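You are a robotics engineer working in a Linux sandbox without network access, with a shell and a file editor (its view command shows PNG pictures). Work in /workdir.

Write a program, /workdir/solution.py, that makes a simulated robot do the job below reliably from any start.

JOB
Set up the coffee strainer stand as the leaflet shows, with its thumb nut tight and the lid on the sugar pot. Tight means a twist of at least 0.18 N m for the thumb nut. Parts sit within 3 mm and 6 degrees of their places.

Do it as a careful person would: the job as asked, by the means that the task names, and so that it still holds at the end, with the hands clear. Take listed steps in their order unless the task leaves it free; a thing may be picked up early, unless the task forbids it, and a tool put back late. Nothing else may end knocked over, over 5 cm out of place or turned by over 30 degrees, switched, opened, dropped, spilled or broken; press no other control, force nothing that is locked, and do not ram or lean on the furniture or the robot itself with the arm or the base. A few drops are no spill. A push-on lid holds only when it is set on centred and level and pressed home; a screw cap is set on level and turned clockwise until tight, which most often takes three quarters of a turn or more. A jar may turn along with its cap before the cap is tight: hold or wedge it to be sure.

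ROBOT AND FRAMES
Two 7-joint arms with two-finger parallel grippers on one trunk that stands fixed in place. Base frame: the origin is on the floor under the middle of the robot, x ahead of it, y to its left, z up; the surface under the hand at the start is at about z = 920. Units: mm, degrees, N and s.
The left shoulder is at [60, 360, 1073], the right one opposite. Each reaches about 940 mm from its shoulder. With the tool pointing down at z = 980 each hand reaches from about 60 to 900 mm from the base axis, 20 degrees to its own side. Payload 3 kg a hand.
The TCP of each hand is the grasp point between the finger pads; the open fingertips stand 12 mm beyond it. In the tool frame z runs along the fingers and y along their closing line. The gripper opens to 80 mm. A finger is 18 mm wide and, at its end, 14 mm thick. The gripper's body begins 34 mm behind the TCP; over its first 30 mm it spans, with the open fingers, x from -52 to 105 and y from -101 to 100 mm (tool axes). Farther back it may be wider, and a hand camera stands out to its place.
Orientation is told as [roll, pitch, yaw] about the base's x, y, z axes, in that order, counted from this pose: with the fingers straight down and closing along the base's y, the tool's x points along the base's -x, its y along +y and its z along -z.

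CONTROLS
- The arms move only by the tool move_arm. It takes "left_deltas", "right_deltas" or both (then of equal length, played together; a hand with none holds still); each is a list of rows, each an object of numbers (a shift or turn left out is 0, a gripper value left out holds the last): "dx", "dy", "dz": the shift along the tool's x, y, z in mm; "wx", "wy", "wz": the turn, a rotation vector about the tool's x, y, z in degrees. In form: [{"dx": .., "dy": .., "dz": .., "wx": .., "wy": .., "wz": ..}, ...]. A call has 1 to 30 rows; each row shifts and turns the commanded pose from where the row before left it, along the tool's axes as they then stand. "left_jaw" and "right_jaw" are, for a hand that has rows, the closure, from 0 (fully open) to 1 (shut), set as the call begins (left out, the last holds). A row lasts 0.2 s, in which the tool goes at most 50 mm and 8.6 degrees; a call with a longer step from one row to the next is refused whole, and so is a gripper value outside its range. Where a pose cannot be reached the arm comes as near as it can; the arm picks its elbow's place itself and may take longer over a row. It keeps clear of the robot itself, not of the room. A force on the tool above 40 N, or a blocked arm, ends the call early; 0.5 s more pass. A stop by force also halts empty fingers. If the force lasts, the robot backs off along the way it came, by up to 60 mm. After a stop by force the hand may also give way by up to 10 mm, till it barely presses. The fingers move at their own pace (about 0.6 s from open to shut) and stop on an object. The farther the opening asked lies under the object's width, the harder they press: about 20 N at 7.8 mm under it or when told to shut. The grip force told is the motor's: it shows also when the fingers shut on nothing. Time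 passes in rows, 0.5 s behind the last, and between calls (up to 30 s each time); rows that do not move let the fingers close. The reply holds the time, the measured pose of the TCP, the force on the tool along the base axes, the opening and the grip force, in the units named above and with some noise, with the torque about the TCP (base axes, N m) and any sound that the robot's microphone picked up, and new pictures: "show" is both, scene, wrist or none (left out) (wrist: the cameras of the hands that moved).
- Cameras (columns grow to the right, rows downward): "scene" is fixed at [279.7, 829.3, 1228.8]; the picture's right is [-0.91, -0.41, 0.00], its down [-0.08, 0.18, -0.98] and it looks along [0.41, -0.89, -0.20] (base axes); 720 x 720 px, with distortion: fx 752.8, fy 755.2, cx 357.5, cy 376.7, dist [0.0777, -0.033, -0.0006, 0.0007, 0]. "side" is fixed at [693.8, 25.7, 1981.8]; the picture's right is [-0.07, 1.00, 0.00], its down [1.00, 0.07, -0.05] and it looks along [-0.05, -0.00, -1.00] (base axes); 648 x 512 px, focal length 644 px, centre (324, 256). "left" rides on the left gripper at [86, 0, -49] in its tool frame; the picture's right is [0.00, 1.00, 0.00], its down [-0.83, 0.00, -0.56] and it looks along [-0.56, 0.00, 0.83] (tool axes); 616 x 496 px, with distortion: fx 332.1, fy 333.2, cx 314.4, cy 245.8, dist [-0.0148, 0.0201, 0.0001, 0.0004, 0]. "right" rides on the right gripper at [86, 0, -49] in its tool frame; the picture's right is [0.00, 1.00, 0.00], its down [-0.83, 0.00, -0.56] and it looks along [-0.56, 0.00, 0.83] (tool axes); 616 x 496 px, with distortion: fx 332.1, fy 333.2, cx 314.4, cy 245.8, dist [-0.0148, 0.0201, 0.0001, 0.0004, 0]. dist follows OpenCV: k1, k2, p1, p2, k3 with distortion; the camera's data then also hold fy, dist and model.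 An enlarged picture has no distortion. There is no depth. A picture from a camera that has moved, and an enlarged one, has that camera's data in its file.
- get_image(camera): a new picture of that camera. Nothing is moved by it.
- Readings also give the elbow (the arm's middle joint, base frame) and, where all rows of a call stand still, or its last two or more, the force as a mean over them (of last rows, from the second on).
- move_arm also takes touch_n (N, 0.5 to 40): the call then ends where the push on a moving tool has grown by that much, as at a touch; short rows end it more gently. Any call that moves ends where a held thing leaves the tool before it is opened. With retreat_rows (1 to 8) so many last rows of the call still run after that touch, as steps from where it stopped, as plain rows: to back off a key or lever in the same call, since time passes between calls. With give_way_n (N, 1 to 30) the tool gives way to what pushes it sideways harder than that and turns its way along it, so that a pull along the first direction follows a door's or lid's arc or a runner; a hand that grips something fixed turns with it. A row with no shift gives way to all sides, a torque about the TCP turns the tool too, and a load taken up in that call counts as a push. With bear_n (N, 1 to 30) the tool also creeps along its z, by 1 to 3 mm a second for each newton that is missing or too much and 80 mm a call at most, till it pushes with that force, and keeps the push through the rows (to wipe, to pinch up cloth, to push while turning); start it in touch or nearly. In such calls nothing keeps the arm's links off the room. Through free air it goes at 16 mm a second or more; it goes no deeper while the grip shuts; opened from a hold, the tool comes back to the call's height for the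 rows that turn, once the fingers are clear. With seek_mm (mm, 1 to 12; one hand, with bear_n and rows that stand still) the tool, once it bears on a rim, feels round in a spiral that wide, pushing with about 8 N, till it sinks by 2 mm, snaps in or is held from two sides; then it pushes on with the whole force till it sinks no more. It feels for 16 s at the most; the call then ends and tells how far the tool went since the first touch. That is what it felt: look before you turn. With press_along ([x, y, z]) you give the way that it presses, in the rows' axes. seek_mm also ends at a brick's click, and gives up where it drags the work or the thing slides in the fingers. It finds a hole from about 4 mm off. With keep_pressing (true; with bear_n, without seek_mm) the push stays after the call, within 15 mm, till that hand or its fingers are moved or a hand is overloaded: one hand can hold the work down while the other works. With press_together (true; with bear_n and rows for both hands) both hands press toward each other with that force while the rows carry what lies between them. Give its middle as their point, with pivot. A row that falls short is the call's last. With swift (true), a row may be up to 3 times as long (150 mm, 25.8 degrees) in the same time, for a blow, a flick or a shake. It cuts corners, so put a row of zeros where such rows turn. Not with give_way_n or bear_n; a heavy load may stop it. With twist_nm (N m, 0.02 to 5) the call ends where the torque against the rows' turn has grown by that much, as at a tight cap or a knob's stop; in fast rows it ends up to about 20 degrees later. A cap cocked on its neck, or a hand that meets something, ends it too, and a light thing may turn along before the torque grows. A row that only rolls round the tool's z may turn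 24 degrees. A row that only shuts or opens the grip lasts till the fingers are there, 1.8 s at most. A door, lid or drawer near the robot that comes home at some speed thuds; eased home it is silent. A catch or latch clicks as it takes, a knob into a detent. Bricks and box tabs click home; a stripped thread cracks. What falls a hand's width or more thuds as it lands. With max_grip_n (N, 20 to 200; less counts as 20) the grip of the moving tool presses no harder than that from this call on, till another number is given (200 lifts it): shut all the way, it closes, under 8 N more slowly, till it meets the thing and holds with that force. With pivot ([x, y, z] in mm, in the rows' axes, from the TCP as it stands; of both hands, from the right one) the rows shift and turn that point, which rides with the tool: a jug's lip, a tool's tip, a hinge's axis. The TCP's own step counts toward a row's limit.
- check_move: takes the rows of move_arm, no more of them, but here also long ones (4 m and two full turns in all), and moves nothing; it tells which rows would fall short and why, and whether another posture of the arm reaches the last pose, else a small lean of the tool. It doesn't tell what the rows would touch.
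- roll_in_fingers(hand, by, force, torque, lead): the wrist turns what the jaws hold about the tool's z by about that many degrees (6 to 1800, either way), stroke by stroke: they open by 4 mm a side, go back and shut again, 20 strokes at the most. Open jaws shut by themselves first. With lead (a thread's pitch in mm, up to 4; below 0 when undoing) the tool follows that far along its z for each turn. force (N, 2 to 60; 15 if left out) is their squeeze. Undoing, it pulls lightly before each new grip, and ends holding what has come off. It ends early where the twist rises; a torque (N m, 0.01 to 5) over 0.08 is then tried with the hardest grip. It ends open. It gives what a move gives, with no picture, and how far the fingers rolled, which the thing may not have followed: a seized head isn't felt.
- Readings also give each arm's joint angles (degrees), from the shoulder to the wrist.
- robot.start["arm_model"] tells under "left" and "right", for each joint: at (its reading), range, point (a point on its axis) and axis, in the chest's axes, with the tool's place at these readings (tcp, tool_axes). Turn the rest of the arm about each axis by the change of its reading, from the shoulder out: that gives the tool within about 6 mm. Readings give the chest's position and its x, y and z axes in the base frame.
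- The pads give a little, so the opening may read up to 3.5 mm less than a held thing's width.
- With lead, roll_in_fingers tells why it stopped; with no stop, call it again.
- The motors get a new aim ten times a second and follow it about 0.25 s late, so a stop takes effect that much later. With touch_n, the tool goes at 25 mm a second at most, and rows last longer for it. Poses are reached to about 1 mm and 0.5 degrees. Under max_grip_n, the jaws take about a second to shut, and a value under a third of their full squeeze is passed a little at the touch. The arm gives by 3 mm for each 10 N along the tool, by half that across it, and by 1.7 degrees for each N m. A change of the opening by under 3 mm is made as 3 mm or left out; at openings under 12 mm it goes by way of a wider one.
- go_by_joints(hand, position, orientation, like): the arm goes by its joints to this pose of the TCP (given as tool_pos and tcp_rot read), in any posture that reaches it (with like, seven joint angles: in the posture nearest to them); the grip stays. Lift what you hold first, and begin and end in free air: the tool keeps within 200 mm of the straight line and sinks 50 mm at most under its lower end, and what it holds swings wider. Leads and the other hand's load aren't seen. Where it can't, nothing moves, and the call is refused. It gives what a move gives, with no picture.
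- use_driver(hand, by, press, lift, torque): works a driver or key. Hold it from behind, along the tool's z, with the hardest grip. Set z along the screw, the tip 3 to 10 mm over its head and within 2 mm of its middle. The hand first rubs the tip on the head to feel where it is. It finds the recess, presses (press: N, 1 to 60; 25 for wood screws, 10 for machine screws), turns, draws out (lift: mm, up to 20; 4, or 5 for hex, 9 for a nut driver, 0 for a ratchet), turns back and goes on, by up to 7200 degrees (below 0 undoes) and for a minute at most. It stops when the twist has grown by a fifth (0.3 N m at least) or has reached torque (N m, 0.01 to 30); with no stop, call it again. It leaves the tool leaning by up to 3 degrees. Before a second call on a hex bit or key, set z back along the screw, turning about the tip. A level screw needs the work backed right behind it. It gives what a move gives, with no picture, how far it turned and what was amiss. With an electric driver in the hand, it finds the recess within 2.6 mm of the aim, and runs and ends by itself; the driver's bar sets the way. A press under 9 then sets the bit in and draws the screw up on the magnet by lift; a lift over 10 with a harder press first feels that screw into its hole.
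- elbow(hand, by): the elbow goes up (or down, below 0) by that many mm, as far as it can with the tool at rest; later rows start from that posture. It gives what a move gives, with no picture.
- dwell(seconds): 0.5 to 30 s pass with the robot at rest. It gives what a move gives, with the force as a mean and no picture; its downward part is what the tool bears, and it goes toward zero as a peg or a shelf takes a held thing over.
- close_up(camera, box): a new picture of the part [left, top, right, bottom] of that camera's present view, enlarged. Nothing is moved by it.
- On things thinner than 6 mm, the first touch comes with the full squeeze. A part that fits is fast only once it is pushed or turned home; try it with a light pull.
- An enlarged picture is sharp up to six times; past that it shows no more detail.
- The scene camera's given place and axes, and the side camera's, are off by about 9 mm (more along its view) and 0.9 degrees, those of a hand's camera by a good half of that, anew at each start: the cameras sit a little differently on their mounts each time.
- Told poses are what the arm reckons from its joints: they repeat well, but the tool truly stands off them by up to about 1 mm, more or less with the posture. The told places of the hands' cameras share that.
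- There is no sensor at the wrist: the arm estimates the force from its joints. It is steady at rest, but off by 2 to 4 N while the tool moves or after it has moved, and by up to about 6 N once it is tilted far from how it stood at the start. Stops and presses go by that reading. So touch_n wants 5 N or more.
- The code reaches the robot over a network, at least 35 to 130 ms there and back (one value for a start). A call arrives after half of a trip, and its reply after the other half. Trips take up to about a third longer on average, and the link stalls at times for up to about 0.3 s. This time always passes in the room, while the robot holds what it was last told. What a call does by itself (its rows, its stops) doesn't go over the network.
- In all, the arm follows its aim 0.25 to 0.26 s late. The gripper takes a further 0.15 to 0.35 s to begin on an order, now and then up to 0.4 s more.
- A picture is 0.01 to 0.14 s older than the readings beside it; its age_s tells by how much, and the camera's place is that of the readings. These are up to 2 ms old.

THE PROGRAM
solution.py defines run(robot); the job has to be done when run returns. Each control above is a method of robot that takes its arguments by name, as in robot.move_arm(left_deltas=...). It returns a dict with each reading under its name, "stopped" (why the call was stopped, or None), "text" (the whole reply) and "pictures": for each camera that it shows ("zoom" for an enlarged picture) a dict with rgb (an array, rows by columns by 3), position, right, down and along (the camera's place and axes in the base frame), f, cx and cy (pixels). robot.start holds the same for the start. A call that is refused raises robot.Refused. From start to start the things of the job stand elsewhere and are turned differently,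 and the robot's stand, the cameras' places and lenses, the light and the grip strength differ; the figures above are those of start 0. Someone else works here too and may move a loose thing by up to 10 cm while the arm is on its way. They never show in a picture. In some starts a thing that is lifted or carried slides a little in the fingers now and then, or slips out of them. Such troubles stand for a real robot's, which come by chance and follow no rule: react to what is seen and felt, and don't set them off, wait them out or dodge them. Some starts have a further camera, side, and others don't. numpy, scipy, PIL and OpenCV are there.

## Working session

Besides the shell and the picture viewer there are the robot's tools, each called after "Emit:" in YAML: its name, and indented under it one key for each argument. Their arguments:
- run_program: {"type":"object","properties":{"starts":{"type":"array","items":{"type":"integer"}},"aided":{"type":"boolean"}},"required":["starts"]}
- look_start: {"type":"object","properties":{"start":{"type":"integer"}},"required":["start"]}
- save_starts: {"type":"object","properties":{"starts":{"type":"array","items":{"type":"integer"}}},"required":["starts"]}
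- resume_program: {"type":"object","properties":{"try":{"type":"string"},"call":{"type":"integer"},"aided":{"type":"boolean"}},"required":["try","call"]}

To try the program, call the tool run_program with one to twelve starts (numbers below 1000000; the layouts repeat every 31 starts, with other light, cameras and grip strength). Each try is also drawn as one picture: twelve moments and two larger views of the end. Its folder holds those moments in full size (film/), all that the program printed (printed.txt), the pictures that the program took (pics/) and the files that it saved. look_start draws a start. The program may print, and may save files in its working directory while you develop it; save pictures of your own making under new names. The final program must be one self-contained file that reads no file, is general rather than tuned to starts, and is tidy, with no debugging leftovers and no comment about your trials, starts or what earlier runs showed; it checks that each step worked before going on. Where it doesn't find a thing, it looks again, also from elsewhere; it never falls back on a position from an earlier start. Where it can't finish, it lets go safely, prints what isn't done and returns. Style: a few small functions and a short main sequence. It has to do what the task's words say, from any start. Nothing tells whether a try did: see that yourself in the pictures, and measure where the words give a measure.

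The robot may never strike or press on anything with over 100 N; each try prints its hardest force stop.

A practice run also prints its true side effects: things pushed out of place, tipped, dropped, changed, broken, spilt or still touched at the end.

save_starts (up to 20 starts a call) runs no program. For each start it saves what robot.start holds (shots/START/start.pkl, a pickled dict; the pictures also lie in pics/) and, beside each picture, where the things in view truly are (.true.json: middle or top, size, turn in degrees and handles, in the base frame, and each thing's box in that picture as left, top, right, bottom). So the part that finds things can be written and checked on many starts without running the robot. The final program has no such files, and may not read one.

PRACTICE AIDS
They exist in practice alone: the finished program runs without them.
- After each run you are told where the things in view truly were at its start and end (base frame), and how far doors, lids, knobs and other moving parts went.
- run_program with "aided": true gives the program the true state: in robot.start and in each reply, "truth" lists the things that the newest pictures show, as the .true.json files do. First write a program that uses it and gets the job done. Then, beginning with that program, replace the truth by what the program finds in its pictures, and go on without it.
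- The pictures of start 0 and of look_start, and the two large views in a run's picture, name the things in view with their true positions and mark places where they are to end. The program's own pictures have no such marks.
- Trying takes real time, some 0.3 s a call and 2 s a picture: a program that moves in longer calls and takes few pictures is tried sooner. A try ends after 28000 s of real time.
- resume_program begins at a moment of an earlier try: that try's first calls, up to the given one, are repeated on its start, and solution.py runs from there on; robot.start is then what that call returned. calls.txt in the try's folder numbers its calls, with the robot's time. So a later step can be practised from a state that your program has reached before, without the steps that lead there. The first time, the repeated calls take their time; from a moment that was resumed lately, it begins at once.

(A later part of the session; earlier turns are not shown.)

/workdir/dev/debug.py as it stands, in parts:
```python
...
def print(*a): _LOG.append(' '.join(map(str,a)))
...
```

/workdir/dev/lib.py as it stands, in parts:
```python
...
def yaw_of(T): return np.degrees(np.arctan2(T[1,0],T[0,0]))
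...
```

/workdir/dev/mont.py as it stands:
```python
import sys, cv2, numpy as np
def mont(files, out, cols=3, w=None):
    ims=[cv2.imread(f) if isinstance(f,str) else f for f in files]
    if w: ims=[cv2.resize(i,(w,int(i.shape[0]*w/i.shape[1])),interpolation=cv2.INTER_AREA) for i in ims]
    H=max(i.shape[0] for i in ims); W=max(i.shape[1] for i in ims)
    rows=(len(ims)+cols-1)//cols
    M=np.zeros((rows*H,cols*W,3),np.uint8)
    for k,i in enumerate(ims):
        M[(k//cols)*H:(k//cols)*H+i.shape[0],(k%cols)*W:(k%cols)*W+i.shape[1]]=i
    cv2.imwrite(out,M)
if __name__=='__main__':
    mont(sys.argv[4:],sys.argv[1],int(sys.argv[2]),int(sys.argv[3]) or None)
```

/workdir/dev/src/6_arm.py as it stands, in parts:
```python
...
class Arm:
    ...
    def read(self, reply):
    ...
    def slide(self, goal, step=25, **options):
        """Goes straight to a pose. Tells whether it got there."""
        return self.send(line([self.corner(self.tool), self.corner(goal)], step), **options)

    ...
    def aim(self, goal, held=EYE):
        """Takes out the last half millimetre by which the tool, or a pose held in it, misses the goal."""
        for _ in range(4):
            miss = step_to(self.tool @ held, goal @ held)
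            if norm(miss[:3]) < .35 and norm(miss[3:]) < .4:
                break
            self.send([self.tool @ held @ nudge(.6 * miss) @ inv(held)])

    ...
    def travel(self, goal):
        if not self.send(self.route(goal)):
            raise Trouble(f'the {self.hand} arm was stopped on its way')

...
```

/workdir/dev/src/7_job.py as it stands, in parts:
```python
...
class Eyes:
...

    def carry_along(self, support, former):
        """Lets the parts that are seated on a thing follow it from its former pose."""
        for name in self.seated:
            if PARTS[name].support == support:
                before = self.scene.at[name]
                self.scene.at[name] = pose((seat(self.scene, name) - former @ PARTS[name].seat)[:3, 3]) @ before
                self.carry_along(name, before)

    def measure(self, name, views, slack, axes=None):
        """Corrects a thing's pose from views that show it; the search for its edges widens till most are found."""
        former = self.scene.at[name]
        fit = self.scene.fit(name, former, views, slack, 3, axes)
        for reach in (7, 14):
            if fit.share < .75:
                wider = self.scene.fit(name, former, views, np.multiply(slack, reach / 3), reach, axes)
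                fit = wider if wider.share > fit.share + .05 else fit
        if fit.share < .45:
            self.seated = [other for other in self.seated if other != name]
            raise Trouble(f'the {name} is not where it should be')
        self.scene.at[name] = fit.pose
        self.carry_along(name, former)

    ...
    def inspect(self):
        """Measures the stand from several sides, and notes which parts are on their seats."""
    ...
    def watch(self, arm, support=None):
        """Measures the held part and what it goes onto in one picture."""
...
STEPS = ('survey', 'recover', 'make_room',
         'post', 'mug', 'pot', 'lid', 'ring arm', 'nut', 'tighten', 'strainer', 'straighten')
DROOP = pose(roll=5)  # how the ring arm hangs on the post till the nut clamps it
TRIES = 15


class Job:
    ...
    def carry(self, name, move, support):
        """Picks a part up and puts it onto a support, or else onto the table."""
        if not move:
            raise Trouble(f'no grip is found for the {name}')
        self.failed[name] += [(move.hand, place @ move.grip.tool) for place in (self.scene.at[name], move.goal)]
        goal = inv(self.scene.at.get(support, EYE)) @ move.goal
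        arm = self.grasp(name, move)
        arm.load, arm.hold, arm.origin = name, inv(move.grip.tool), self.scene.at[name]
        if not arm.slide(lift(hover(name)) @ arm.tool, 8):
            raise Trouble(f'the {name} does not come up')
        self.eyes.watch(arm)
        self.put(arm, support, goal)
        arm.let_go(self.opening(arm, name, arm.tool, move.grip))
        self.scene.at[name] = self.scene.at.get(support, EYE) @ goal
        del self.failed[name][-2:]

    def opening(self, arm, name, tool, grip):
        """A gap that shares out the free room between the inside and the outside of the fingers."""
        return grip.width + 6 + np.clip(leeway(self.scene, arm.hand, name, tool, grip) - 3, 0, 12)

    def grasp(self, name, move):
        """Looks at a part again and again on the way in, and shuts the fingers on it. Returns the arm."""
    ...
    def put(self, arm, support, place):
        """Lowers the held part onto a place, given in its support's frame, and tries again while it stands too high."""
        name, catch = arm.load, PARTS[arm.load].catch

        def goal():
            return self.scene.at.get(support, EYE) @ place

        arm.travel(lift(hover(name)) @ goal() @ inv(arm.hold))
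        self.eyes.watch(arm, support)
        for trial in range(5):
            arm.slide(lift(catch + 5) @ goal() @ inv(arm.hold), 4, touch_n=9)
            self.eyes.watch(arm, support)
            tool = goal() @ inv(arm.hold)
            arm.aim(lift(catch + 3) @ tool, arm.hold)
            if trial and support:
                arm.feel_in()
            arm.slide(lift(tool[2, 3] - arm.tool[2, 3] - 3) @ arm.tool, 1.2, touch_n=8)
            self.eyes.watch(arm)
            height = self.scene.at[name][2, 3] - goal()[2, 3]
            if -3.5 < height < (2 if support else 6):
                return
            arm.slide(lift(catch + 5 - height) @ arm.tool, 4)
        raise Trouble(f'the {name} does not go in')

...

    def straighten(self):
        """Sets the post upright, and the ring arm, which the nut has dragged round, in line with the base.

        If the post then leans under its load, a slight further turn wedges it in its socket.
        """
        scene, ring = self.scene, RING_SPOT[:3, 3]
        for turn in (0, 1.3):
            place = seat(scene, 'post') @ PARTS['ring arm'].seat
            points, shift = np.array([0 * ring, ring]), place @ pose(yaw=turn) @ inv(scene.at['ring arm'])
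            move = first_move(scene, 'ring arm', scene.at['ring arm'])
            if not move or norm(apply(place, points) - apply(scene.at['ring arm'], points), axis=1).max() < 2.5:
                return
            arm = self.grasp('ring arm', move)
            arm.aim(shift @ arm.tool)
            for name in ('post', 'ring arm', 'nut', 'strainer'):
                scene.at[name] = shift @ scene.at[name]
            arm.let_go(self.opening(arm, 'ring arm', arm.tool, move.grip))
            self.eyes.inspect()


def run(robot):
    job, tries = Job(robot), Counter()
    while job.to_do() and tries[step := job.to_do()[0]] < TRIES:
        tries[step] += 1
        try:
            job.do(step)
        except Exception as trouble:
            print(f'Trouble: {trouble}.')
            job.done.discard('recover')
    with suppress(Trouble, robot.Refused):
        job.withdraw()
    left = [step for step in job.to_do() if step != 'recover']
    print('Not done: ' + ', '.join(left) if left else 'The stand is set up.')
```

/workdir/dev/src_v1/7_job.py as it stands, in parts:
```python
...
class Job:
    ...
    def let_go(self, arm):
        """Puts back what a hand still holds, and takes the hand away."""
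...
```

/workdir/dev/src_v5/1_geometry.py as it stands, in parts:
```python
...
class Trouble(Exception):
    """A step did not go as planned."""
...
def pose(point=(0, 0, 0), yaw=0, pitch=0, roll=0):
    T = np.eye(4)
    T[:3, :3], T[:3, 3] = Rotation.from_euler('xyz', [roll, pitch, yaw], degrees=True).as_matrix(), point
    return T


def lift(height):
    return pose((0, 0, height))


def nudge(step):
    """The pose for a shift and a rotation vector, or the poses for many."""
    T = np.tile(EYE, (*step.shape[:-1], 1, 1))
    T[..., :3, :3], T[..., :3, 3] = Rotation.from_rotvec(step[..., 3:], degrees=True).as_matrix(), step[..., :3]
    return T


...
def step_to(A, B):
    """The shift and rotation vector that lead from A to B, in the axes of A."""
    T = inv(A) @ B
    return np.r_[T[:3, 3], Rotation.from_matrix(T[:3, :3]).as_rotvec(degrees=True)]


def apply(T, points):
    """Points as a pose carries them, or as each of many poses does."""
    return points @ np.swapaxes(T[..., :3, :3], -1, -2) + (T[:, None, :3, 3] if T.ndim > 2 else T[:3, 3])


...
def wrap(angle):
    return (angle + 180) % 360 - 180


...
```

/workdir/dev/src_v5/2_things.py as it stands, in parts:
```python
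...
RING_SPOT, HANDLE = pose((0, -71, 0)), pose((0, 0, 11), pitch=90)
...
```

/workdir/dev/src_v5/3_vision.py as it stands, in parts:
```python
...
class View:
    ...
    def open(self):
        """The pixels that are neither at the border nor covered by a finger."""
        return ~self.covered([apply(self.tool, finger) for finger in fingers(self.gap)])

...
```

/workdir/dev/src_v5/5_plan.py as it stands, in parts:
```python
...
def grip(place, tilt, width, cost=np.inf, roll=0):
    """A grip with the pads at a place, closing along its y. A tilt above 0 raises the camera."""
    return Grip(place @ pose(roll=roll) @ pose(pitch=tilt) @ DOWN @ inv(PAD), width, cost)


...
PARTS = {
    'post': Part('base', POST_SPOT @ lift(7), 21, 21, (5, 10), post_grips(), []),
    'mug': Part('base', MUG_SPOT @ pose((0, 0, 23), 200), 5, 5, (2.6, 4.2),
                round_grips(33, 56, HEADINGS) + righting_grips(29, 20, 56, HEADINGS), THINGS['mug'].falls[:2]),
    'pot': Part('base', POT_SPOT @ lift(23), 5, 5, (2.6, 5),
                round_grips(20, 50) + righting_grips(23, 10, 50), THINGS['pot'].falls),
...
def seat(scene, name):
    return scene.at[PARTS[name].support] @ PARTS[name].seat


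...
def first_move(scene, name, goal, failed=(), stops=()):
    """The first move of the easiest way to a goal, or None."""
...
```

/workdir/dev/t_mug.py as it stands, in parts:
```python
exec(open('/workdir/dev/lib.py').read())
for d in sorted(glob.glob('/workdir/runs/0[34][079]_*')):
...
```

View /workdir/runs/061_start116/film.png

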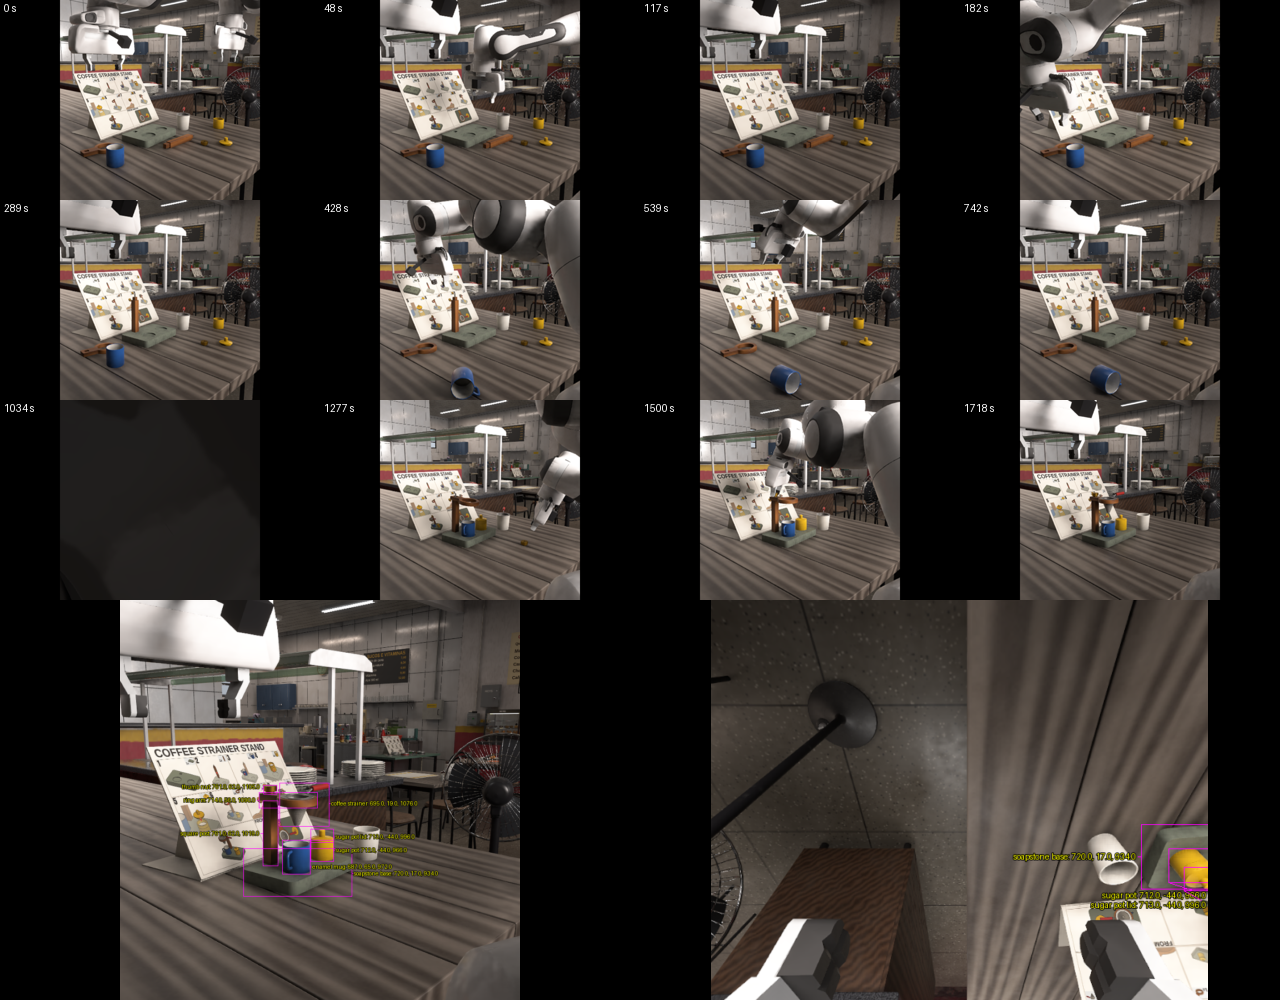

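```bash
cd /workdir; cat dev/src/2_things.py; sed -n '37,200p' dev/src/5_plan.py
```

```text
# ---------------------------------------------------------------- the things of the job

# Ranges of log(R/G), log(G/B) and log(G), each taken relative to the table top.
STONE = (-.3, -.065), (-.12, .2), (-1.5, 1.2)
WOOD = (.15, .7), (.1, .7), (-1.5, 2)
YELLOW = (-.05, .45), (.6, 3), (-1.5, 2)
BLUE = (-3, -.25), (-3, -.22), (-3, 2)
RED = (.3, 3), (-.3, .15), (-1.5, 2)
WHITE = (-.25, .1), (-.2, .3), (.55, 4)

MUG_SPOT, POT_SPOT, POST_SPOT = pose((-40, -24, 0)), pose((60, -15, 0)), pose((-40, 47, 0))
RING_SPOT, HANDLE = pose((0, -71, 0)), pose((0, 0, 11), pitch=90)
ON_SIDE, ON_HEAD = pose(roll=90), pose(roll=180)

THINGS = {
    'base': Thing(STONE, [Loft((0, 28), 14.4, (90.6, 55.6), rims=(1,)),
                          Loft((23, 28), 29.1, at=MUG_SPOT, cut=True, rims=(1,)),
                          Loft((23, 28), 26.1, at=POT_SPOT, cut=True, rims=(1,)),
                          Loft((7, 28), .25, (8, 8), at=POST_SPOT, cut=True, rims=(1,))]),
    'post': Thing(WOOD, [Loft((0, 21), 1, (7, 7)), Loft((21, 156), 1, (10, 10)), Loft((156, 169), 1, (6, 6))],
                  [Loft((169, 184), 3)], rest=pose((-92, 0, 11), pitch=90), turns=spins(4)),
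    'mug': Thing(BLUE, [Loft((0, 58), 28, rims=(1,)), Loft((20, 46), 3.2, at=pose((47.5, 0, 0)), rims=()),
                        Loft((27, 43), 3.2, at=pose((0, 0, 16), pitch=90), rims=()),
                        Loft((27, 43), 3.2, at=pose((0, 0, 50), pitch=90), rims=()),
                        Loft((4, 58), 25.8, cut=True, rims=(1,))],
                 falls=[ON_SIDE @ pose(yaw=-31.5), ON_SIDE @ pose(yaw=211.5), ON_HEAD]),
    'pot': Thing(YELLOW, [Loft((0, 45.6), 25, rims=(1,)), Loft((25, 45.6), 21.4, cut=True, rims=(1,))],
                 turns=spins(24), falls=[ON_SIDE, ON_HEAD]),
    'lid': Thing(YELLOW, [Loft((0, 7), (18.75, 20.5), rims=(0,)), Loft((7, 10), 25), Loft((10, 13), (25, 7), rims=()),
                          Loft((13, 27), 7, rims=(0,)), Loft((27, 29), (7, 5))],
                 turns=spins(24), falls=[pose(roll=136.6)]),
    'ring arm': Thing(WOOD, [Loft((0, 14), 40, at=RING_SPOT), Loft((0, 14), 1, (15, 33), at=pose((0, -17, 0))),
                             Loft((0, 14), 29, at=RING_SPOT, cut=True), Loft((0, 14), .3, (7, 7), cut=True)],
                      rest=pose((0, 47, 0)), turns=[EYE, pose((0, 0, 14), pitch=180)]),
    'nut': Thing(YELLOW, [Loft((0, 4), 9, rims=(0,)), Loft((4, 15), 13.5), Loft((15, 16), (13.5, 12.5), rims=(1,)),
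                          Loft((0, 16), 3.3, cut=True, rims=(1,))], turns=spins(24), falls=[ON_SIDE, ON_HEAD]),
    'strainer': Thing(RED, [Loft((49, 101), 6, at=HANDLE, rims=()), Loft((101, 103), (6, 4), at=HANDLE, rims=(1,))],
                      [Loft((0, 2), 34), Loft((-58, 0), (4, 26), rims=()),
                       Loft((-8, 2), (21, 24.5), cut=True, rims=(1,))],
                      rest=lift(70), falls=[pose(pitch=18, roll=62), pose(pitch=18, roll=-62),
                                            pose(pitch=-10, roll=180)]),
    'beaker': Thing(WHITE, [Loft((0, 70), 32)]),
    'leaflet': Thing(WHITE, [Loft((0, 24), 1, (209, 3), at=pose((0, 4, -1), roll=-35))],
                     [Loft((0, 322), 1, (209, 3), at=pose((0, 4, -1), roll=-35))]),
}


def post_grips():
    """Slanted grips can stand the post up; the others serve to shift it on the table."""
    return [grip(pose((11 - above(0, 90 + tilt), 0, z)), tilt, 22, abs(z - 104) / 40 + abs(tilt + 50) / 60)
            for tilt, z in product((-45, -50, -60), (104, 94, 84))] + \
           [grip(pose((-4, 0, z), pitch=-90) @ pose(yaw=yaw), tilt, 22)
            for yaw, tilt, z in product((0, 180), (0, 25), (88, 70, 106, 55, 120))]


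def ring_grips():
    """Grips across the ring arm's tongue."""
    return [grip(pose((0, -8, above(0, tilt)), yaw), tilt, 32, lean(tilt)) for yaw, tilt in product((90, 270), TILTS)]


def handle_grips():
    """The camera measures the strainer best from the side of its rim."""
    return [grip(pose((60, 0, 11), yaw), tilt, 12, lean(tilt) + (roll / 50) ** 2 + yaw / 180, roll)
            for yaw, tilt, roll in product((0, 180), TILTS, range(-180, 180, 15))]


def any_grips(scene, name):
    """Grips across any two opposite faces of a part as it lies, with the fingertips above the table."""
    thing, T, depths, grips = THINGS[name], scene.at[name], np.arange(1, 70, .5), []
    for point, normal in zip(thing.skin, thing.normals(thing.skin)):
        x, y, z = T[:3, :3] @ normal
        inside = thing.distance(point - depths[:, None] * normal, 1) < 0
        for width in depths[1:][inside[:-1] & ~inside[1:]] if abs(z) < .5 else []:
            middle = apply(T, point - width / 2 * normal)
            place = pose(middle, np.degrees(np.arctan2(-x, y)), roll=np.degrees(np.arcsin(z)))
            if width > 5 and thing.normals(np.array([point - width * normal]))[0] @ normal < -.93:
                rises = [max(0, above(scene.table, tilt) + abs(z) * (width / 2 + 17) - middle[2]) for tilt in TILTS]
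                lever = norm(point - thing.skin.mean(0))
                grips += [grip(inv(T) @ lift(rise) @ place, tilt, width + 1.5, lean(tilt) + lever / 50)
                          for tilt, rise in zip(TILTS, rises) if rise < 6]
    return sorted(grips, key=lambda grip: grip.cost)


def tipped(name, *angles):
    """A part on the table, tipped by each of the angles. Let go there, it topples to the nearest rest."""
    return [THINGS[name].lying(pose(roll=angle)) for angle in angles]


# In the leaflet's order. `seat` is in the support's frame; a part overlaps its support by `depth`, closely by `catch`.
# It is on its seat if it is off by less than `play`, in mm and degrees. `rests` are other ways to lay it down.
PARTS = {
    'post': Part('base', POST_SPOT @ lift(7), 21, 21, (5, 10), post_grips(), []),
    'mug': Part('base', MUG_SPOT @ pose((0, 0, 23), 200), 5, 5, (2.6, 4.2),
                round_grips(33, 56, HEADINGS) + righting_grips(29, 20, 56, HEADINGS), THINGS['mug'].falls[:2]),
    'pot': Part('base', POT_SPOT @ lift(23), 5, 5, (2.6, 5),
                round_grips(20, 50) + righting_grips(23, 10, 50), THINGS['pot'].falls),
    'lid': Part('pot', lift(38.6), 7, 7, (2.6, 5),
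                round_grips(12, 14) + righting_grips(8.5, 0, 50), tipped('lid', 45, 65, 136.6)),
    'ring arm': Part('post', lift(156), 28, 13, (5, 10), ring_grips(), []),
    'nut': Part('post', lift(176), 8, 8, (5, 10),
                round_grips(0, 26.3) + righting_grips(8, 9, 26.3), tipped('nut', 30, 52, 90, 105, 180)),
    'strainer': Part('ring arm', RING_SPOT @ lift(14), 58, 8, (2.6, 3.6), handle_grips(), THINGS['strainer'].falls),
}


def seat(scene, name):
    return scene.at[PARTS[name].support] @ PARTS[name].seat


def hover(name):
    """How high a part is lifted before it goes sideways."""
    return PARTS[name].depth + 22


def leeway(scene, hand, name, tool, grip):
    """The least clearance of the barely open hand on its ways to and from a grip; 0 if it would touch anything."""
    gap, least = grip.width + 6, np.inf
    for back in map(lift, (0, -20, -45, -STANDOFF)):
        things, table = clearance(scene, hand, tool @ back, gap, [name])
        if min(things, table + 1) < 1.5 or THINGS[name].distance(bulk(hand, grip.tool @ back, gap)[0], 5).min() < 1.2:
            return 0
        least = min(least, things)
    return least * (clearance(scene, hand, lift(hover(name)) @ tool, gap, [name])[0] > 1.5)


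def efforts(scene, hand, name, tools):
    """What it costs an arm to work at poses of the tool; infinite where it can't."""
    strain = np.max([posture(hand, T)[0] for T in (tools, tools @ lift(-STANDOFF), lift(hover(name)) @ tools)], axis=0)
    lowest = (tools[..., 2, :3] @ HAND[ConvexHull(HAND).vertices].T).min(-1) + tools[..., 2, 3]
    costs = strain ** 2 + strain ** 6 + (1 + tools[..., 2, 2]) / 2
    return np.where((strain < 1) & (lowest > scene.table + 3), costs, np.inf)


def setbacks(failed, hand, tools):
    """How often a hand has had trouble when turned about as in these poses; `failed` lists hands and poses."""
    return sum(norm((tools - tool)[..., :3, :3], axis=(-2, -1)) < .6 for other, tool in failed if other == hand)


def free_spots(scene, name):
    """The best spots on the table, each with a cost that grows with the way there and with what stands near."""
    spots = np.array(list(product(range(450, 750, 60), range(-240, 400, 60), [scene.table])))
    ways, room = norm(spots - scene.at[name][:3, 3], axis=1), scene.distance(spots + (0, 0, 15), 130, [name])
    costs = 1.3 + ways / 1000 - room / 130
    return [(spots[k], costs[k]) for k in np.argsort(costs)[:12]]


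def stages(scene, name):
    """Free places where a part can be laid down for another grip, each with its cost."""
    thing, rests = THINGS[name], [THINGS[name].rest] * (name != 'strainer') + PARTS[name].rests
    places = [(pose(spot) @ turn @ rest, cost + .5 * (rest is not thing.rest))
              for (spot, cost), turn, rest in product(free_spots(scene, name), spins(12), rests)]
    free = [(place, cost) for place, cost in places if scene.distance(apply(place, thing.skin), 30, [name]).min() >= 30]
    return free + [(scene.at['beaker'] @ turn @ thing.rest, .3) for turn in spins(12) if name == 'strainer']


def cheapest(costs):
    """The cheapest chain of pairs (place, hold) from place 0 to place 1, given the cost of each pair."""
    onward = np.where(np.arange(len(costs)) == 1, 0, np.inf)
    for _ in range(5):
        held = (costs + onward[:, None]).min(0)
        onward = np.minimum(onward, (costs + held).min(1) + 1)
    chain, place = [], 0
    while place != 1 and onward[place] < np.inf:
        hold = np.argmin(costs[place] + held)
        chain += [(place, hold), (place := np.argmin(costs[:, hold] + onward), hold)]
    return chain


def first_move(scene, name, goal, failed=(), stops=()):
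    """The first move of the easiest way to a goal, or None."""
    grips, turns = PARTS[name].grips, THINGS[name].turns
    places, holds = np.array([scene.at[name], goal, *(place for place, _ in stops)]), list(product(SIDE, grips))
    tools = (places[:, None] @ turns)[:, :, None] @ np.array([grip.tool for grip in grips])
    costs = np.concatenate([efforts(scene, hand, name, tools) + setbacks(failed, hand, tools) / 3
                            for hand in SIDE], axis=2)
    costs[1] += [grip.cost for _, grip in holds]
    costs[2:] += np.reshape([cost for _, cost in stops], (-1, 1, 1))
    least, checked = costs.min(1), set()
    while chain := [(p, np.argmin(costs[p, :, h]), h) for p, h in cheapest(least)]:
        if checked.issuperset(chain):
            (_, taken, h), (p, put, _) = chain[:2]
            hand, grip = holds[h]
            return Move(hand, grip._replace(tool=turns[taken] @ grip.tool), places[p] @ turns[put] @ inv(turns[taken]),
                        p == 1, sum(costs[link] for link in chain))
        for p, t, h in set(chain) - checked:  # clearances are reckoned only for the chains that come into question
            hand, grip = holds[h]
            room = leeway(scene, hand, name, places[p] @ turns[t] @ grip.tool, grip)
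            costs[p, t, h] += max(0, 3 / room - .2) if room else np.inf
            least[p, h] = costs[p, :, h].min()
        checked.update(chain)


def way_out(scene, name, failed=()):
    """A move that takes a part into the open as it lies, by any grip; or None."""
    T = scene.at[name]
    goals = [pose(spot) @ THINGS[name].lying(pose(-T[:3, 3]) @ T) for spot, _ in free_spots(scene, name)]
    for grip, hand in product(any_grips(scene, name), SIDE):
        def works(place):
            tool = place @ grip.tool
            return efforts(scene, hand, name, tool) < np.inf and leeway(scene, hand, name, tool, grip)

        if not setbacks(failed, hand, T @ grip.tool) and works(T):
            if (goal := next(filter(works, goals), None)) is not None:
                return Move(hand, grip, goal, False, grip.cost)


def plan(scene, name, failed=()):
    """The next move of a part: to its seat, or else to a place from which it is easier to bring there."""
    move = first_move(scene, name, seat(scene, name), failed)
    return move if move and move.cost < 5 else first_move(scene, name, seat(scene, name), failed, stages(scene, name))
```

```bash
cd /workdir; cat dev/lib.py; cat > dev/t_end.py <<'EOF'
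import glob,pickle,sys,re
exec(open('/workdir/dev/lib.py').read())
for f in sorted(glob.glob('/workdir/runs/0[345]*/rec.pkl')):
    log=open(f.replace('rec.pkl','log.txt')).read()
    if 'The stand is set up' not in log: continue
    R=pickle.load(open(f,'rb')); A={}
    for r in R[-3:]: A.update(r['truth'])
    if not all(n in A for n in ('base','nut','ring arm','strainer')): continue
    b=A['base']; B=pose((*b['centre'][:2],920),b['yaw']); e=lambda n,p:(apply(inv(B),np.array(A[n]['centre']))-p)[:2]
    nut,ring,st=e('nut',(-40,47,185)),e('ring arm',(-40,0,170)),e('strainer',(-5.5,-24,156.5))
    ry,sy=wrap(A['ring arm']['yaw']-b['yaw']),wrap(A['strainer']['yaw']-b['yaw'])
    hole=ring+(24*np.radians(ry),0); body=st-(0,34.5*np.radians(sy))
    fits={n:N for r in R for n,T,N,*_ in r['fits']}
    seen=lambda n,p,q:(apply(inv(fits['base'])@fits[n],np.array(p,float))-q)[:2]
    k=log.split('do straighten')[-1].count('aim ')//2
    F=lambda v:'%4.1f %4.1f'%tuple(v)
    print(f[14:17],f[23:26].strip('/'),k,'nut',F(nut),'|hole',F(hole),'%2d'%ry,'seen',F(seen('ring arm',(0,-71,0),(-40,-24,0))),'|strainer',F(body),'%2d'%sy,'seen',F(seen('strainer',(0,0,0),(-40,-24,0))),'*'*int(max(norm(nut),norm(ring),norm(st),norm(body))>3))
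EOF
python3 dev/t_end.py
```

```text
import sys,time,pickle,glob,json,os
exec(''.join(open(f).read() for f in sorted(glob.glob('/workdir/dev/src/[1-9]_*.py'))))
sys.path.insert(0,'/workdir/dev')
from mont import mont
np.set_printoptions(suppress=True,linewidth=170,precision=2)
NAME={'soapstone base':'base','square post':'post','enamel mug':'mug','sugar pot':'pot','sugar pot lid':'lid','ring arm':'ring arm','coffee strainer':'strainer','thumb nut':'nut','drip beaker':'beaker','coffee stand leaflet':'leaflet'}
def truth_pose(t):
    n=NAME[t['name']]; c=np.array(t['centre'],float); y=t['yaw']; c[2]=920.
    T=pose(c,y)
    if n=='post': T=pose(c,y+180)@THINGS[n].rest
    if n=='mug': T=T@pose((-11,0,0))
    if n=='ring arm': T=T@pose((0,47,0))
    if n=='strainer': T=T@pose((-34.5,0,70))
    if n=='leaflet': T=T@pose((0,-96,0))
    return n,T
def yaw_of(T): return np.degrees(np.arctan2(T[1,0],T[0,0]))
def draw(scene,view,names=None,poses=None):
    im=cv2.cvtColor(cv2.cvtColor(view.lab/np.float32([1,1.5,1.5]),cv2.COLOR_Lab2RGB),cv2.COLOR_RGB2BGR); im=np.uint8(im.clip(0,1)*255)
    im[~view.open]//=2
    im=cv2.resize(im,None,fx=2,fy=2,interpolation=cv2.INTER_CUBIC)
    for n in names or scene.at:
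        T=(poses or scene.at)[n]
        for v,p,t in scene.marks(n,T,[view]):
            for u in view.pixels(apply(T,p)): cv2.circle(im,(int((u[0]*2+.5)*16),int((u[1]*2+.5)*16)),20,(0,255,0),-1,cv2.LINE_AA,4)
    return im
def load_survey(f):
    recs,truth=pickle.load(open(f,'rb')); cams={h:Camera() for h in SIDE}
    V={h:[View(p,cams[h],tool,gap,920) for hh,p,tool,gap in recs if hh==h] for h in SIDE}
    return V,cams,dict(truth_pose(t) for t in truth.values())
def load_rec(run):
    R=pickle.load(open(glob.glob('/workdir/runs/%s*/rec.pkl'%run)[0],'rb'))
    return R
def rview(r):
    c=Camera(); c.mount,c.tint=r['cam']; v=View(r['pic'],c,r['tool'],r['gap'],920); s=Scene(); s.at=dict(r['at']); return v,s
def load_state(run,call=None):
    S=pickle.load(open(glob.glob('/workdir/runs/%s*/state.pkl'%run)[0],'rb'))
    if call is None: return S
    s=Scene(); s.at=dict(S[call]['at']); return s,S[call]
030 44 2 nut -0.6 -2.2 |hole -0.2 -1.6  0 seen -0.5 -1.2 |strainer -1.1 -1.2  0 seen -0.8 -0.4 
030 45 2 nut -0.1 -4.8 |hole  0.0 -3.3  0 seen  0.0 -3.2 |strainer -0.3 -3.2  0 seen -0.6 -3.4 *
030 46 2 nut -0.4 -2.1 |hole -0.4 -1.1 -1 seen  0.1 -1.8 |strainer -0.2  0.3 -1 seen  0.6 -0.6 
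030 48 2 nut  1.0  0.6 |hole  0.9  0.4  0 seen  1.1 -0.6 |strainer  0.4  1.0 -1 seen  1.5 -0.4 
030 49 2 nut -0.4 -1.6 |hole -0.1 -1.6  0 seen  0.3 -1.3 |strainer -0.4 -1.4  1 seen  0.1 -1.1 
030 59 2 nut  0.2 -1.5 |hole -3.0 -1.1 -2 seen -2.1 -1.4 |strainer -2.9  0.0  3 seen -2.9 -0.5 *
037 54 1 nut  0.5 -1.6 |hole  0.7 -0.9  0 seen  0.1 -0.1 |strainer -0.1 -1.2  1 seen -0.5  0.0 
037 56 0 nut  0.1 -1.9 |hole -0.7 -1.0 -1 seen -0.8 -0.9 |strainer -1.1  0.5 -1 seen -0.9  0.2 
037 57 1 nut -0.2 -1.3 |hole  1.4 -1.3  1 seen  0.5 -0.8 |strainer  1.1 -1.1  2 seen  0.1 -0.7 
037 60 1 nut  0.2 -0.7 |hole  1.4 -0.7  1 seen  0.9 -0.9 |strainer  1.9 -0.9  3 seen  1.8 -1.5 
037 61 1 nut -0.4 -0.5 |hole  0.7 -0.9  0 seen  0.8 -0.7 |strainer  1.0  0.3  0 seen  1.9 -0.6 
037 62 1 nut  0.2 -1.5 |hole -0.2 -0.9  0 seen -0.5 -1.3 |strainer -0.8  0.5  1 seen -0.9 -0.3 
037 63 1 nut  1.0 -2.0 |hole -0.4 -1.0 -1 seen  0.3 -1.3 |strainer -1.5  0.0  0 seen -0.6  0.0 
038 64 1 nut  0.4 -1.4 |hole -0.0 -0.4  0 seen  0.2 -1.0 |strainer  0.3 -1.0  3 seen  0.2 -1.5 
038 66 2 nut -0.2 -1.3 |hole -0.0 -1.3  0 seen  0.7 -1.4 |strainer  0.1 -0.5  1 seen  0.1 -1.4 
038 67 1 nut -0.7 -0.4 |hole -0.0  0.6  0 seen  0.4 -0.5 |strainer  0.3  0.2  1 seen  0.2 -0.5 
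038 68 1 nut -0.4 -1.9 |hole -2.0 -1.0 -1 seen -1.7 -0.9 |strainer -0.7 -1.1 -1 seen -0.5 -0.6 
039 69 1 nut  0.3 -0.8 |hole -0.7 -0.1 -1 seen -0.6 -0.7 |strainer -0.4 -0.1  1 seen -0.0 -0.4 
039 70 1 nut -0.7 -0.4 |hole -0.0 -0.4  0 seen -0.6 -0.1 |strainer  0.3 -0.4  2 seen -0.1 -0.8 
039 71 1 nut  0.3 -0.4 |hole  1.0 -0.4  0 seen  0.8 -1.0 |strainer  1.3  1.2  1 seen  0.8  0.5 
039 72 2 nut  0.5 -0.0 |hole -0.0 -0.1  0 seen -0.1 -0.0 |strainer  0.7  0.7  0 seen -0.0  0.3 
039 73 1 nut -0.2 -1.3 |hole  0.8 -0.6  0 seen  0.2 -0.4 |strainer  0.4 -0.2  1 seen -0.0  0.5 
039 74 1 nut -0.4 -0.5 |hole -0.3 -0.8  0 seen  0.3 -0.9 |strainer -1.0  0.5  0 seen  0.3 -0.0 
039 75 0 nut -0.8 -1.2 |hole -1.7 -0.8 -1 seen -1.2 -0.4 |strainer -2.2 -0.3  0 seen -1.9  0.5 
039 76 2 nut -0.3 -3.8 |hole  1.0 -3.1  0 seen  0.1 -2.8 |strainer  0.5 -3.3  2 seen  0.6 -3.8 *
039 78 1 nut  0.2 -1.7 |hole  0.0 -1.7  0 seen  0.3 -1.0 |strainer  1.9 -1.3  2 seen  1.4 -1.2 
040 79 0 nut  0.9 -0.4 |hole -2.0 -0.4 -2 seen -1.6 -1.3 |strainer -1.7 -0.3 -2 seen -1.3 -0.8 
040 80 0 nut -0.4 -1.6 |hole -1.5 -0.6 -1 seen -1.1 -1.0 |strainer -3.4 -1.1 -1 seen -2.5 -0.7 *
040 81 1 nut -0.3 -0.8 |hole -0.5 -0.9  0 seen -0.2 -0.1 |strainer -0.5 -0.8  0 seen -0.5 -0.1 
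040 82 1 nut -0.1 -1.3 |hole -0.0 -1.5  0 seen -0.3 -1.5 |strainer -1.2 -1.5 -2 seen -1.4 -2.1 
040 83 1 nut -0.3 -1.7 |hole -0.0 -0.8  0 seen -0.1 -0.9 |strainer -0.9  0.5  0 seen -1.2 -0.2 
040 84 1 nut  0.2 -0.7 |hole -0.4 -0.7 -1 seen -0.7 -0.1 |strainer -1.1  0.3  1 seen -1.5  0.2 
040 85 1 nut  0.2 -1.8 |hole  0.6 -1.2  0 seen  0.6 -1.2 |strainer  0.3 -1.6  0 seen  0.9 -1.3 
040 86 1 nut -0.8 -0.7 |hole  0.0 -0.7  0 seen  0.5 -0.5 |strainer -0.1  0.3  1 seen  0.4  0.4 
040 87 1 nut  0.6  0.1 |hole -1.8  0.2 -2 seen -1.1 -0.0 |strainer -2.3 -0.3 -1 seen -1.9 -0.7 
040 88 1 nut -0.2 -0.3 |hole -0.0 -0.3  0 seen  0.3 -0.5 |strainer -0.9  0.5  1 seen -1.3  0.1 
040 89 1 nut  0.5 -2.6 |hole  0.9 -1.6  0 seen  0.3 -1.4 |strainer -0.3 -1.2  4 seen -0.5 -0.8 
040 90 1 nut  0.0 -0.5 |hole -0.7  0.1 -1 seen  0.2 -1.2 |strainer  0.5 -1.4  1 seen  1.0 -2.7 
041 88 2 nut -0.2 -1.3 |hole  1.4 -1.3  1 seen  1.7 -1.0 |strainer  2.1 -1.0  5 seen  1.7 -1.7 
041 91 0 nut -0.4 -1.9 |hole  0.4 -0.6  0 seen  0.4 -1.1 |strainer -0.3  0.9  1 seen -0.8 -0.0 
041 92 1 nut  0.4 -2.6 |hole  0.6 -1.9  0 seen  0.8 -1.5 |strainer  0.8 -1.6  0 seen  1.0 -1.5 
041 93 0 nut  0.2 -1.5 |hole -2.0 -1.0 -2 seen -2.0 -1.1 |strainer -2.5  0.0 -2 seen -2.8 -0.1 
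041 94 1 nut  0.0 -1.0 |hole -0.4  0.0 -1 seen -0.5 -0.5 |strainer -1.5  0.6 -1 seen -1.2  0.8 
041 95 2 nut  0.3 -0.4 |hole  1.4 -0.4  1 seen  1.8 -0.2 |strainer  1.3 -0.4  2 seen  2.3  0.1 
041 96 1 nut -0.3 -0.7 |hole -0.1  0.2  0 seen  0.2 -0.7 |strainer -0.9  1.5  0 seen -0.2  0.5 
041 97 0 nut -0.2 -1.3 |hole -1.8 -0.3 -2 seen -1.8 -0.4 |strainer -1.9 -0.3 -1 seen -2.2 -0.1 
041 98 0 nut -0.6 -2.4 |hole -1.4 -1.4 -1 seen -0.8 -1.5 |strainer -0.6 -0.6 -1 seen -0.6 -1.0 
041 99 1 nut -0.5 -0.9 |hole -2.0 -1.0 -1 seen -1.2 -0.6 |strainer -2.5 -1.2 -3 seen -1.7 -1.2 *
047 91 1 nut -0.2 -1.3 |hole -0.0 -0.3  0 seen  0.7 -0.8 |strainer -0.9 -0.9  0 seen -0.5 -0.7 
048 88 1 nut -0.2 -1.3 |hole -0.0 -0.3  0 seen  0.2 -0.7 |strainer  0.1 -0.1  2 seen -0.5  0.5 
049 88 1 nut -0.2 -1.3 |hole  1.4 -0.3  1 seen  0.5 -0.2 |strainer  1.1 -1.5  1 seen  0.7 -0.5 
050 103 1 nut  0.7 -0.6 |hole  0.9  0.3  0 seen  0.9 -0.8 |strainer  2.2 -0.3  0 seen  2.2 -0.9 
050 105 2 nut  0.4 -2.6 |hole  2.0 -2.0  1 seen  1.9 -1.8 |strainer  2.9 -1.5  1 seen  3.0 -1.8 *
050 108 1 nut  0.2 -1.1 |hole -0.3 -0.6  0 seen  0.3 -1.1 |strainer -0.2 -0.0  0 seen  0.3 -0.4 
050 109 1 nut  0.0 -1.0 |hole  0.0 -1.0  0 seen  1.0 -0.8 |strainer  1.5 -1.0  0 seen  2.4 -1.1 
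```

```bash
cd /workdir; cat > dev/t_end2.py <<'EOF'
import glob,pickle,sys,re
exec(open('/workdir/dev/lib.py').read())
for f in sorted(glob.glob('/workdir/runs/0[345]*/rec.pkl')):
    log=open(f.replace('rec.pkl','log.txt')).read()
    if 'The stand is set up' not in log or 'do straighten' not in log: continue
    tail=log[log.index('do strainer') if 'do strainer' in log else 0:]
    ks=[int(x) for x in re.findall(r'v(\d+)\* strainer',tail)]
    if len(ks)<2: continue
    R=pickle.load(open(f,'rb')); out=[]
    for k in ks:
        A={}
        for r in R[max(0,k-2):k+1]: A.update(r['truth'])
        if not all(n in A for n in ('base','nut','ring arm','post')): continue
        b=A['base']; B=pose((*b['centre'][:2],920),b['yaw'])
        fits={n:N for n,T,N,*_ in R[k]['fits']}
        if 'ring arm' not in fits: continue
        rel=inv(fits['base'])@fits['ring arm']; rp=inv(fits['base'])@fits['post']
        out.append('hub %4.1f %4.1f ring %4.1f post %4.1f(%2d)'%(*(rel[:2,3]-(-40,47)),(yaw_of(rel)+45)%90-45,(yaw_of(rp)+45)%90-45,(A['post']['yaw']-b['yaw']+45)%90-45))
    print(f[14:17],f[23:26].strip('/'),' > '.join(out))
EOF
python3 dev/t_end2.py; grep -n -E "^(STEADY|LOOSE|IN_HAND|ON_TABLE|MOUNT|UNCALIBRATED)" -A1 dev/src/3_vision.py
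```

```text
037 54 hub  0.2 -3.1 ring -1.4 post  0.6( 0) > hub  0.4 -0.1 ring -0.3 post  1.9( 1)
037 57 hub  0.5 -2.4 ring -0.9 post -0.2( 0) > hub  0.3 -0.8 ring  0.1 post  0.8( 1)
037 60 hub  0.5 -3.4 ring  2.4 post -0.1( 0) > hub -0.7 -0.9 ring  1.3 post -5.7(-2)
037 61 hub  0.8 -3.9 ring -1.3 post  0.4( 0) > hub  0.9 -0.7 ring -0.1 post  1.4( 1)
037 62 hub  0.2 -1.4 ring -2.3 post -1.1(-1) > hub  0.2 -1.3 ring -0.5 post  0.6( 1)
037 63 hub  0.4 -1.7 ring -3.0 post -0.0(-1) > hub  1.2 -1.3 ring -0.7 post  1.7( 1)
038 64 hub -0.0 -3.7 ring -1.3 post  0.4( 0) > hub  0.3 -1.0 ring -0.2 post  1.9( 1)
038 66 hub  1.0 -3.5 ring -0.2 post  0.4( 0) > hub  1.0 -3.6 ring -0.1 post -0.0( 0) > hub  0.9 -2.3 ring  0.1 post  0.2( 0) > hub  0.7 -1.4 ring -0.1 post  0.3( 0)
038 67 hub  0.0 -1.6 ring -2.2 post -2.8(-1) > hub  0.3 -0.5 ring  0.1 post -0.0( 2)
038 68 hub  0.3 -3.5 ring -1.8 post -0.1( 0) > hub -0.3 -0.9 ring -1.1 post  1.1( 1)
039 69 hub  0.4 -4.1 ring -2.3 post  0.5( 0) > hub  0.5 -0.7 ring -0.9 post  2.1( 1)
039 70 hub  0.3 -2.9 ring -1.9 post  0.2( 1) > hub  0.3 -0.1 ring -0.7 post  1.3( 2)
039 71 hub  0.6 -1.6 ring -2.3 post  0.3(-1) > hub  0.9 -1.0 ring -0.1 post  0.7( 1)
039 72 hub -0.2 -1.8 ring -1.3 post -0.4(-1) > hub  0.1 -2.4 ring -0.1 post  1.1( 0) > hub -0.1 -0.0 ring -0.0 post  0.5( 0)
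039 73 hub  0.5 -1.7 ring -1.4 post -0.3(-1) > hub  0.6 -0.4 ring -0.3 post  1.1( 1)
039 74 hub  0.7 -2.2 ring -2.7 post -1.3(-1) > hub  0.6 -0.9 ring -0.3 post  1.2( 1)
039 76 hub -0.0 -0.5 ring -1.6 post -1.5(-1) > hub  0.3 -3.2 ring -0.0 post  0.6( 0) > hub  0.1 -2.8 ring -0.0 post  0.8( 0)
039 78 hub  0.8 -3.7 ring -1.6 post -0.1( 0) > hub  0.6 -1.0 ring -0.3 post  2.1( 2)
040 81 hub  0.4 -3.8 ring -2.1 post -0.5( 0) > hub  0.7 -0.1 ring -0.7 post  0.6( 2)
040 82 hub  0.5 -1.0 ring -2.4 post -2.4(-1) > hub  0.7 -1.5 ring -0.8 post  0.3( 1)
040 83 hub  0.6 -1.0 ring -3.0 post -2.9(-1) > hub  0.5 -0.9 ring -0.4 post  2.8( 2)
040 84 hub -0.7 -1.5 ring -2.1 post -0.9(-2) > hub -0.7 -0.1 ring  0.0 post  1.2( 0)
040 85 hub  0.5 -1.1 ring -2.5 post -1.1(-2) > hub  0.5 -1.2 ring  0.1 post  1.8( 1)
040 86 hub  0.1 -1.9 ring -1.4 post  1.2(-1) > hub  0.1 -0.5 ring  0.3 post -1.1( 1)
040 87 hub  0.2 -3.9 ring -2.8 post -0.1( 0) > hub  0.6 -0.1 ring -1.4 post  2.8( 1)
040 88 hub  0.3 -3.7 ring -1.5 post  0.4( 0) > hub  0.6 -0.5 ring -0.3 post  2.1( 2)
040 89 hub -0.2 -1.6 ring -1.8 post -1.9(-1) > hub  0.1 -1.4 ring  0.2 post  0.6( 1)
040 90 hub -0.8 -2.7 ring -1.7 post -0.9(-1) > hub  0.5 -1.2 ring -0.2 post -0.0( 1)
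041 88 hub  0.3 -3.8 ring  0.1 post -0.4( 0) > hub  0.4 -3.5 ring -0.2 post -0.2( 0) > hub  0.2 -1.1 ring  1.2 post  1.7( 2)
041 92 hub  1.0 -3.5 ring -0.1 post  0.6( 0) > hub  0.5 -1.5 ring  0.2 post  0.9( 0)
041 94 hub  0.3 -1.6 ring -2.3 post -0.4(-1) > hub  0.3 -0.5 ring -0.7 post  1.0( 1)
041 95 hub  0.5 -0.1 ring -2.8 post -3.7(-2) > hub  0.6 -2.5 ring -1.4 post -0.7(-1) > hub  0.8 -0.2 ring  0.8 post  1.7( 2)
041 96 hub  0.1 -2.3 ring -2.4 post -4.7( 0) > hub -0.2 -0.7 ring  0.3 post  1.3( 2)
041 99 hub  0.3 -3.8 ring -2.0 post  0.4( 0) > hub -0.1 -0.6 ring -0.9 post  0.3( 1)
047 91 hub  0.8 -0.4 ring -3.2 post -1.1(-2) > hub  0.6 -0.8 ring  0.1 post  1.6( 1)
049 88 hub  0.8 -3.8 ring -0.0 post  0.1( 0) > hub  1.0 -3.8 ring -0.1 post -0.2( 0) > hub  0.4 -0.2 ring  0.1 post  0.4( 1)
050 103 hub  0.9 -4.2 ring -1.8 post  0.8( 0) > hub  0.8 -0.8 ring  0.1 post  2.3( 1)
050 105 hub  1.3 -3.9 ring  0.8 post -0.0( 0) > hub  0.3 -3.3 ring  0.5 post -0.3( 0) > hub  0.4 -1.8 ring  1.2 post  0.1( 0)
050 108 hub  0.7 -3.1 ring -1.6 post  0.1( 0) > hub  0.8 -1.1 ring -0.4 post  0.6( 1)
050 109 hub -0.7 -2.7 ring -1.8 post  1.7( 0) > hub  0.7 -0.8 ring  0.2 post  2.4( 1)
136:ON_TABLE = 10, 10, .3, .02, .02, 10
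137:UNCALIBRATED = 10, 10, 12, .5, .5, 10
138:STEADY = 1, 1, .5, .05, .05, .3
139:LOOSE = 2, 2, 1, 2, 2, 3
140-FALLEN = 6, 6, 6, 10, 10, 10
141:IN_HAND = .7, .7, .7, .3, 1.5, .3
142:MOUNT = 5, 5, 10, .5, .5, .5
143-
```

```bash
cd /workdir; cp -r dev/src dev/src_v6; python3 - <<'EOF'
def edit(p,pairs):
    s=open(p).read()
    for o,n in pairs:
        assert s.count(o)==1,(s.count(o),o)
        s=s.replace(o,n)
    open(p,'w').write(s)
edit('dev/src/5_plan.py',[('''def hover(name):''','''def ideal(scene, name):
    """Where a part would be if all that bears it sat just right on the base."""
    return ideal(scene, PARTS[name].support) @ PARTS[name].seat if name in PARTS else scene.at[name]


def hover(name):''')])
s=open('dev/src/7_job.py').read()
old=s[s.index('    def straighten(self):'):s.index('def run(robot):')]
edit('dev/src/7_job.py',[
(old,'''    def offset(self, name, place, point):
        """How far a part is from a place, at its origin or else at another of its points."""
        points = np.array([(0, 0, 0), point])
        return norm(apply(place, points) - apply(self.scene.at[name], points), axis=1).max()

    def straighten(self):
        """Sets the post upright, and the ring arm, which the nut has dragged round, in line with the base.

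        If the post then leans under its load, a slight further turn wedges it in its socket.
        """
        scene = self.scene
        for turn in (0, 1.3, 2.3):
            place, move = ideal(scene, 'ring arm'), first_move(scene, 'ring arm', scene.at['ring arm'])
            if not move or self.offset('ring arm', place, RING_SPOT[:3, 3]) < CLOSE:
                return
            shift = place @ pose(yaw=turn) @ inv(scene.at['ring arm'])
            arm = self.grasp('ring arm', move)
            arm.aim(shift @ arm.tool)
            for name in ('post', 'ring arm', 'nut', 'strainer'):
                scene.at[name] = shift @ scene.at[name]
            arm.let_go(self.opening(arm, 'ring arm', arm.tool, move.grip))
            self.eyes.inspect()

    def centre(self):
        """Sets the strainer down anew if it is off its place, whether that is taken from the ring or from the base."""
        for _ in range(2):
            places = seat(self.scene, 'strainer'), ideal(self.scene, 'strainer')
            move = first_move(self.scene, 'strainer', places[0] @ nudge(step_to(*places) * (.5, .5, 0, 0, 0, .5)))
            if not move or max(self.offset('strainer', place, (35, 0, 0)) for place in places) < CLOSE:
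                return
            self.carry('strainer', move, 'ring arm')
            self.eyes.inspect()


'''),
("'strainer', 'straighten')\n","'strainer', 'straighten', 'centre')\n"),
("TRIES = 15\n","CLOSE = 2.5           # how near to their places the ring arm and the strainer are left\nTRIES = 15\n"),
('''        arm.load, arm.hold, arm.origin = name, inv(move.grip.tool), self.scene.at[name]
        if not arm.slide(lift(hover(name)) @ arm.tool, 8):
            raise Trouble(f'the {name} does not come up')
        self.eyes.watch(arm)
''','''        self.eyes.unseat(name)
        arm.load, arm.hold, arm.origin = name, inv(move.grip.tool), self.scene.at[name]
        if norm(step_to(arm.origin, move.goal)) > 8:
            if not arm.slide(lift(hover(name)) @ arm.tool, 8):
                raise Trouble(f'the {name} does not come up')
            self.eyes.watch(arm)
            arm.travel(lift(hover(name)) @ move.goal @ inv(arm.hold))
            self.eyes.watch(arm, support)
'''),
('''        arm.travel(lift(hover(name)) @ goal() @ inv(arm.hold))
        self.eyes.watch(arm, support)
        for trial''','''        for trial'''),
('''            self.seated = [other for other in self.seated if other != name]
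            raise''','''            self.unseat(name)
            raise'''),
('''    def carry_along(self''','''    def unseat(self, name):
        self.seated = [other for other in self.seated if other != name]

    def carry_along(self'''),
])
EOF
awk 'length>120' dev/src/*; cat > dev/x_cent.py <<'EOF'
_RESUME=None
EOF
for r in 039_start76 050_start105 040_start80 041_start99; do echo $r; grep -E '^\[.*(do straighten|do strainer)' runs/$r/log.txt; tail -1 runs/$r/calls.txt; done; python3 - <<'EOF'
import pickle
for r in ('039_start76','050_start105','040_start80','041_start99'):
    S=pickle.load(open(f'/workdir/runs/{r}/state.pkl','rb')); print(r,sorted(S)[-4:])
EOF
```

```text
039_start76
[1115 s, call 601] do strainer
[1174 s, call 639] do straighten
698 1263.8 s move_arm
050_start105
[1616 s, call 956] do strainer
[1669 s, call 993] do straighten
1051 1754.6 s move_arm
040_start80
[957 s, call 527] do strainer
[1014 s, call 562] do straighten
563 1019.1 s move_arm
041_start99
[1068 s, call 587] do strainer
[1125 s, call 623] do straighten
653 1174.9 s move_arm
039_start76 [323, 601, 619, 639]
050_start105 [509, 956, 973, 993]
040_start80 [264, 527, 542, 562]
041_start99 [324, 587, 603, 623]
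```

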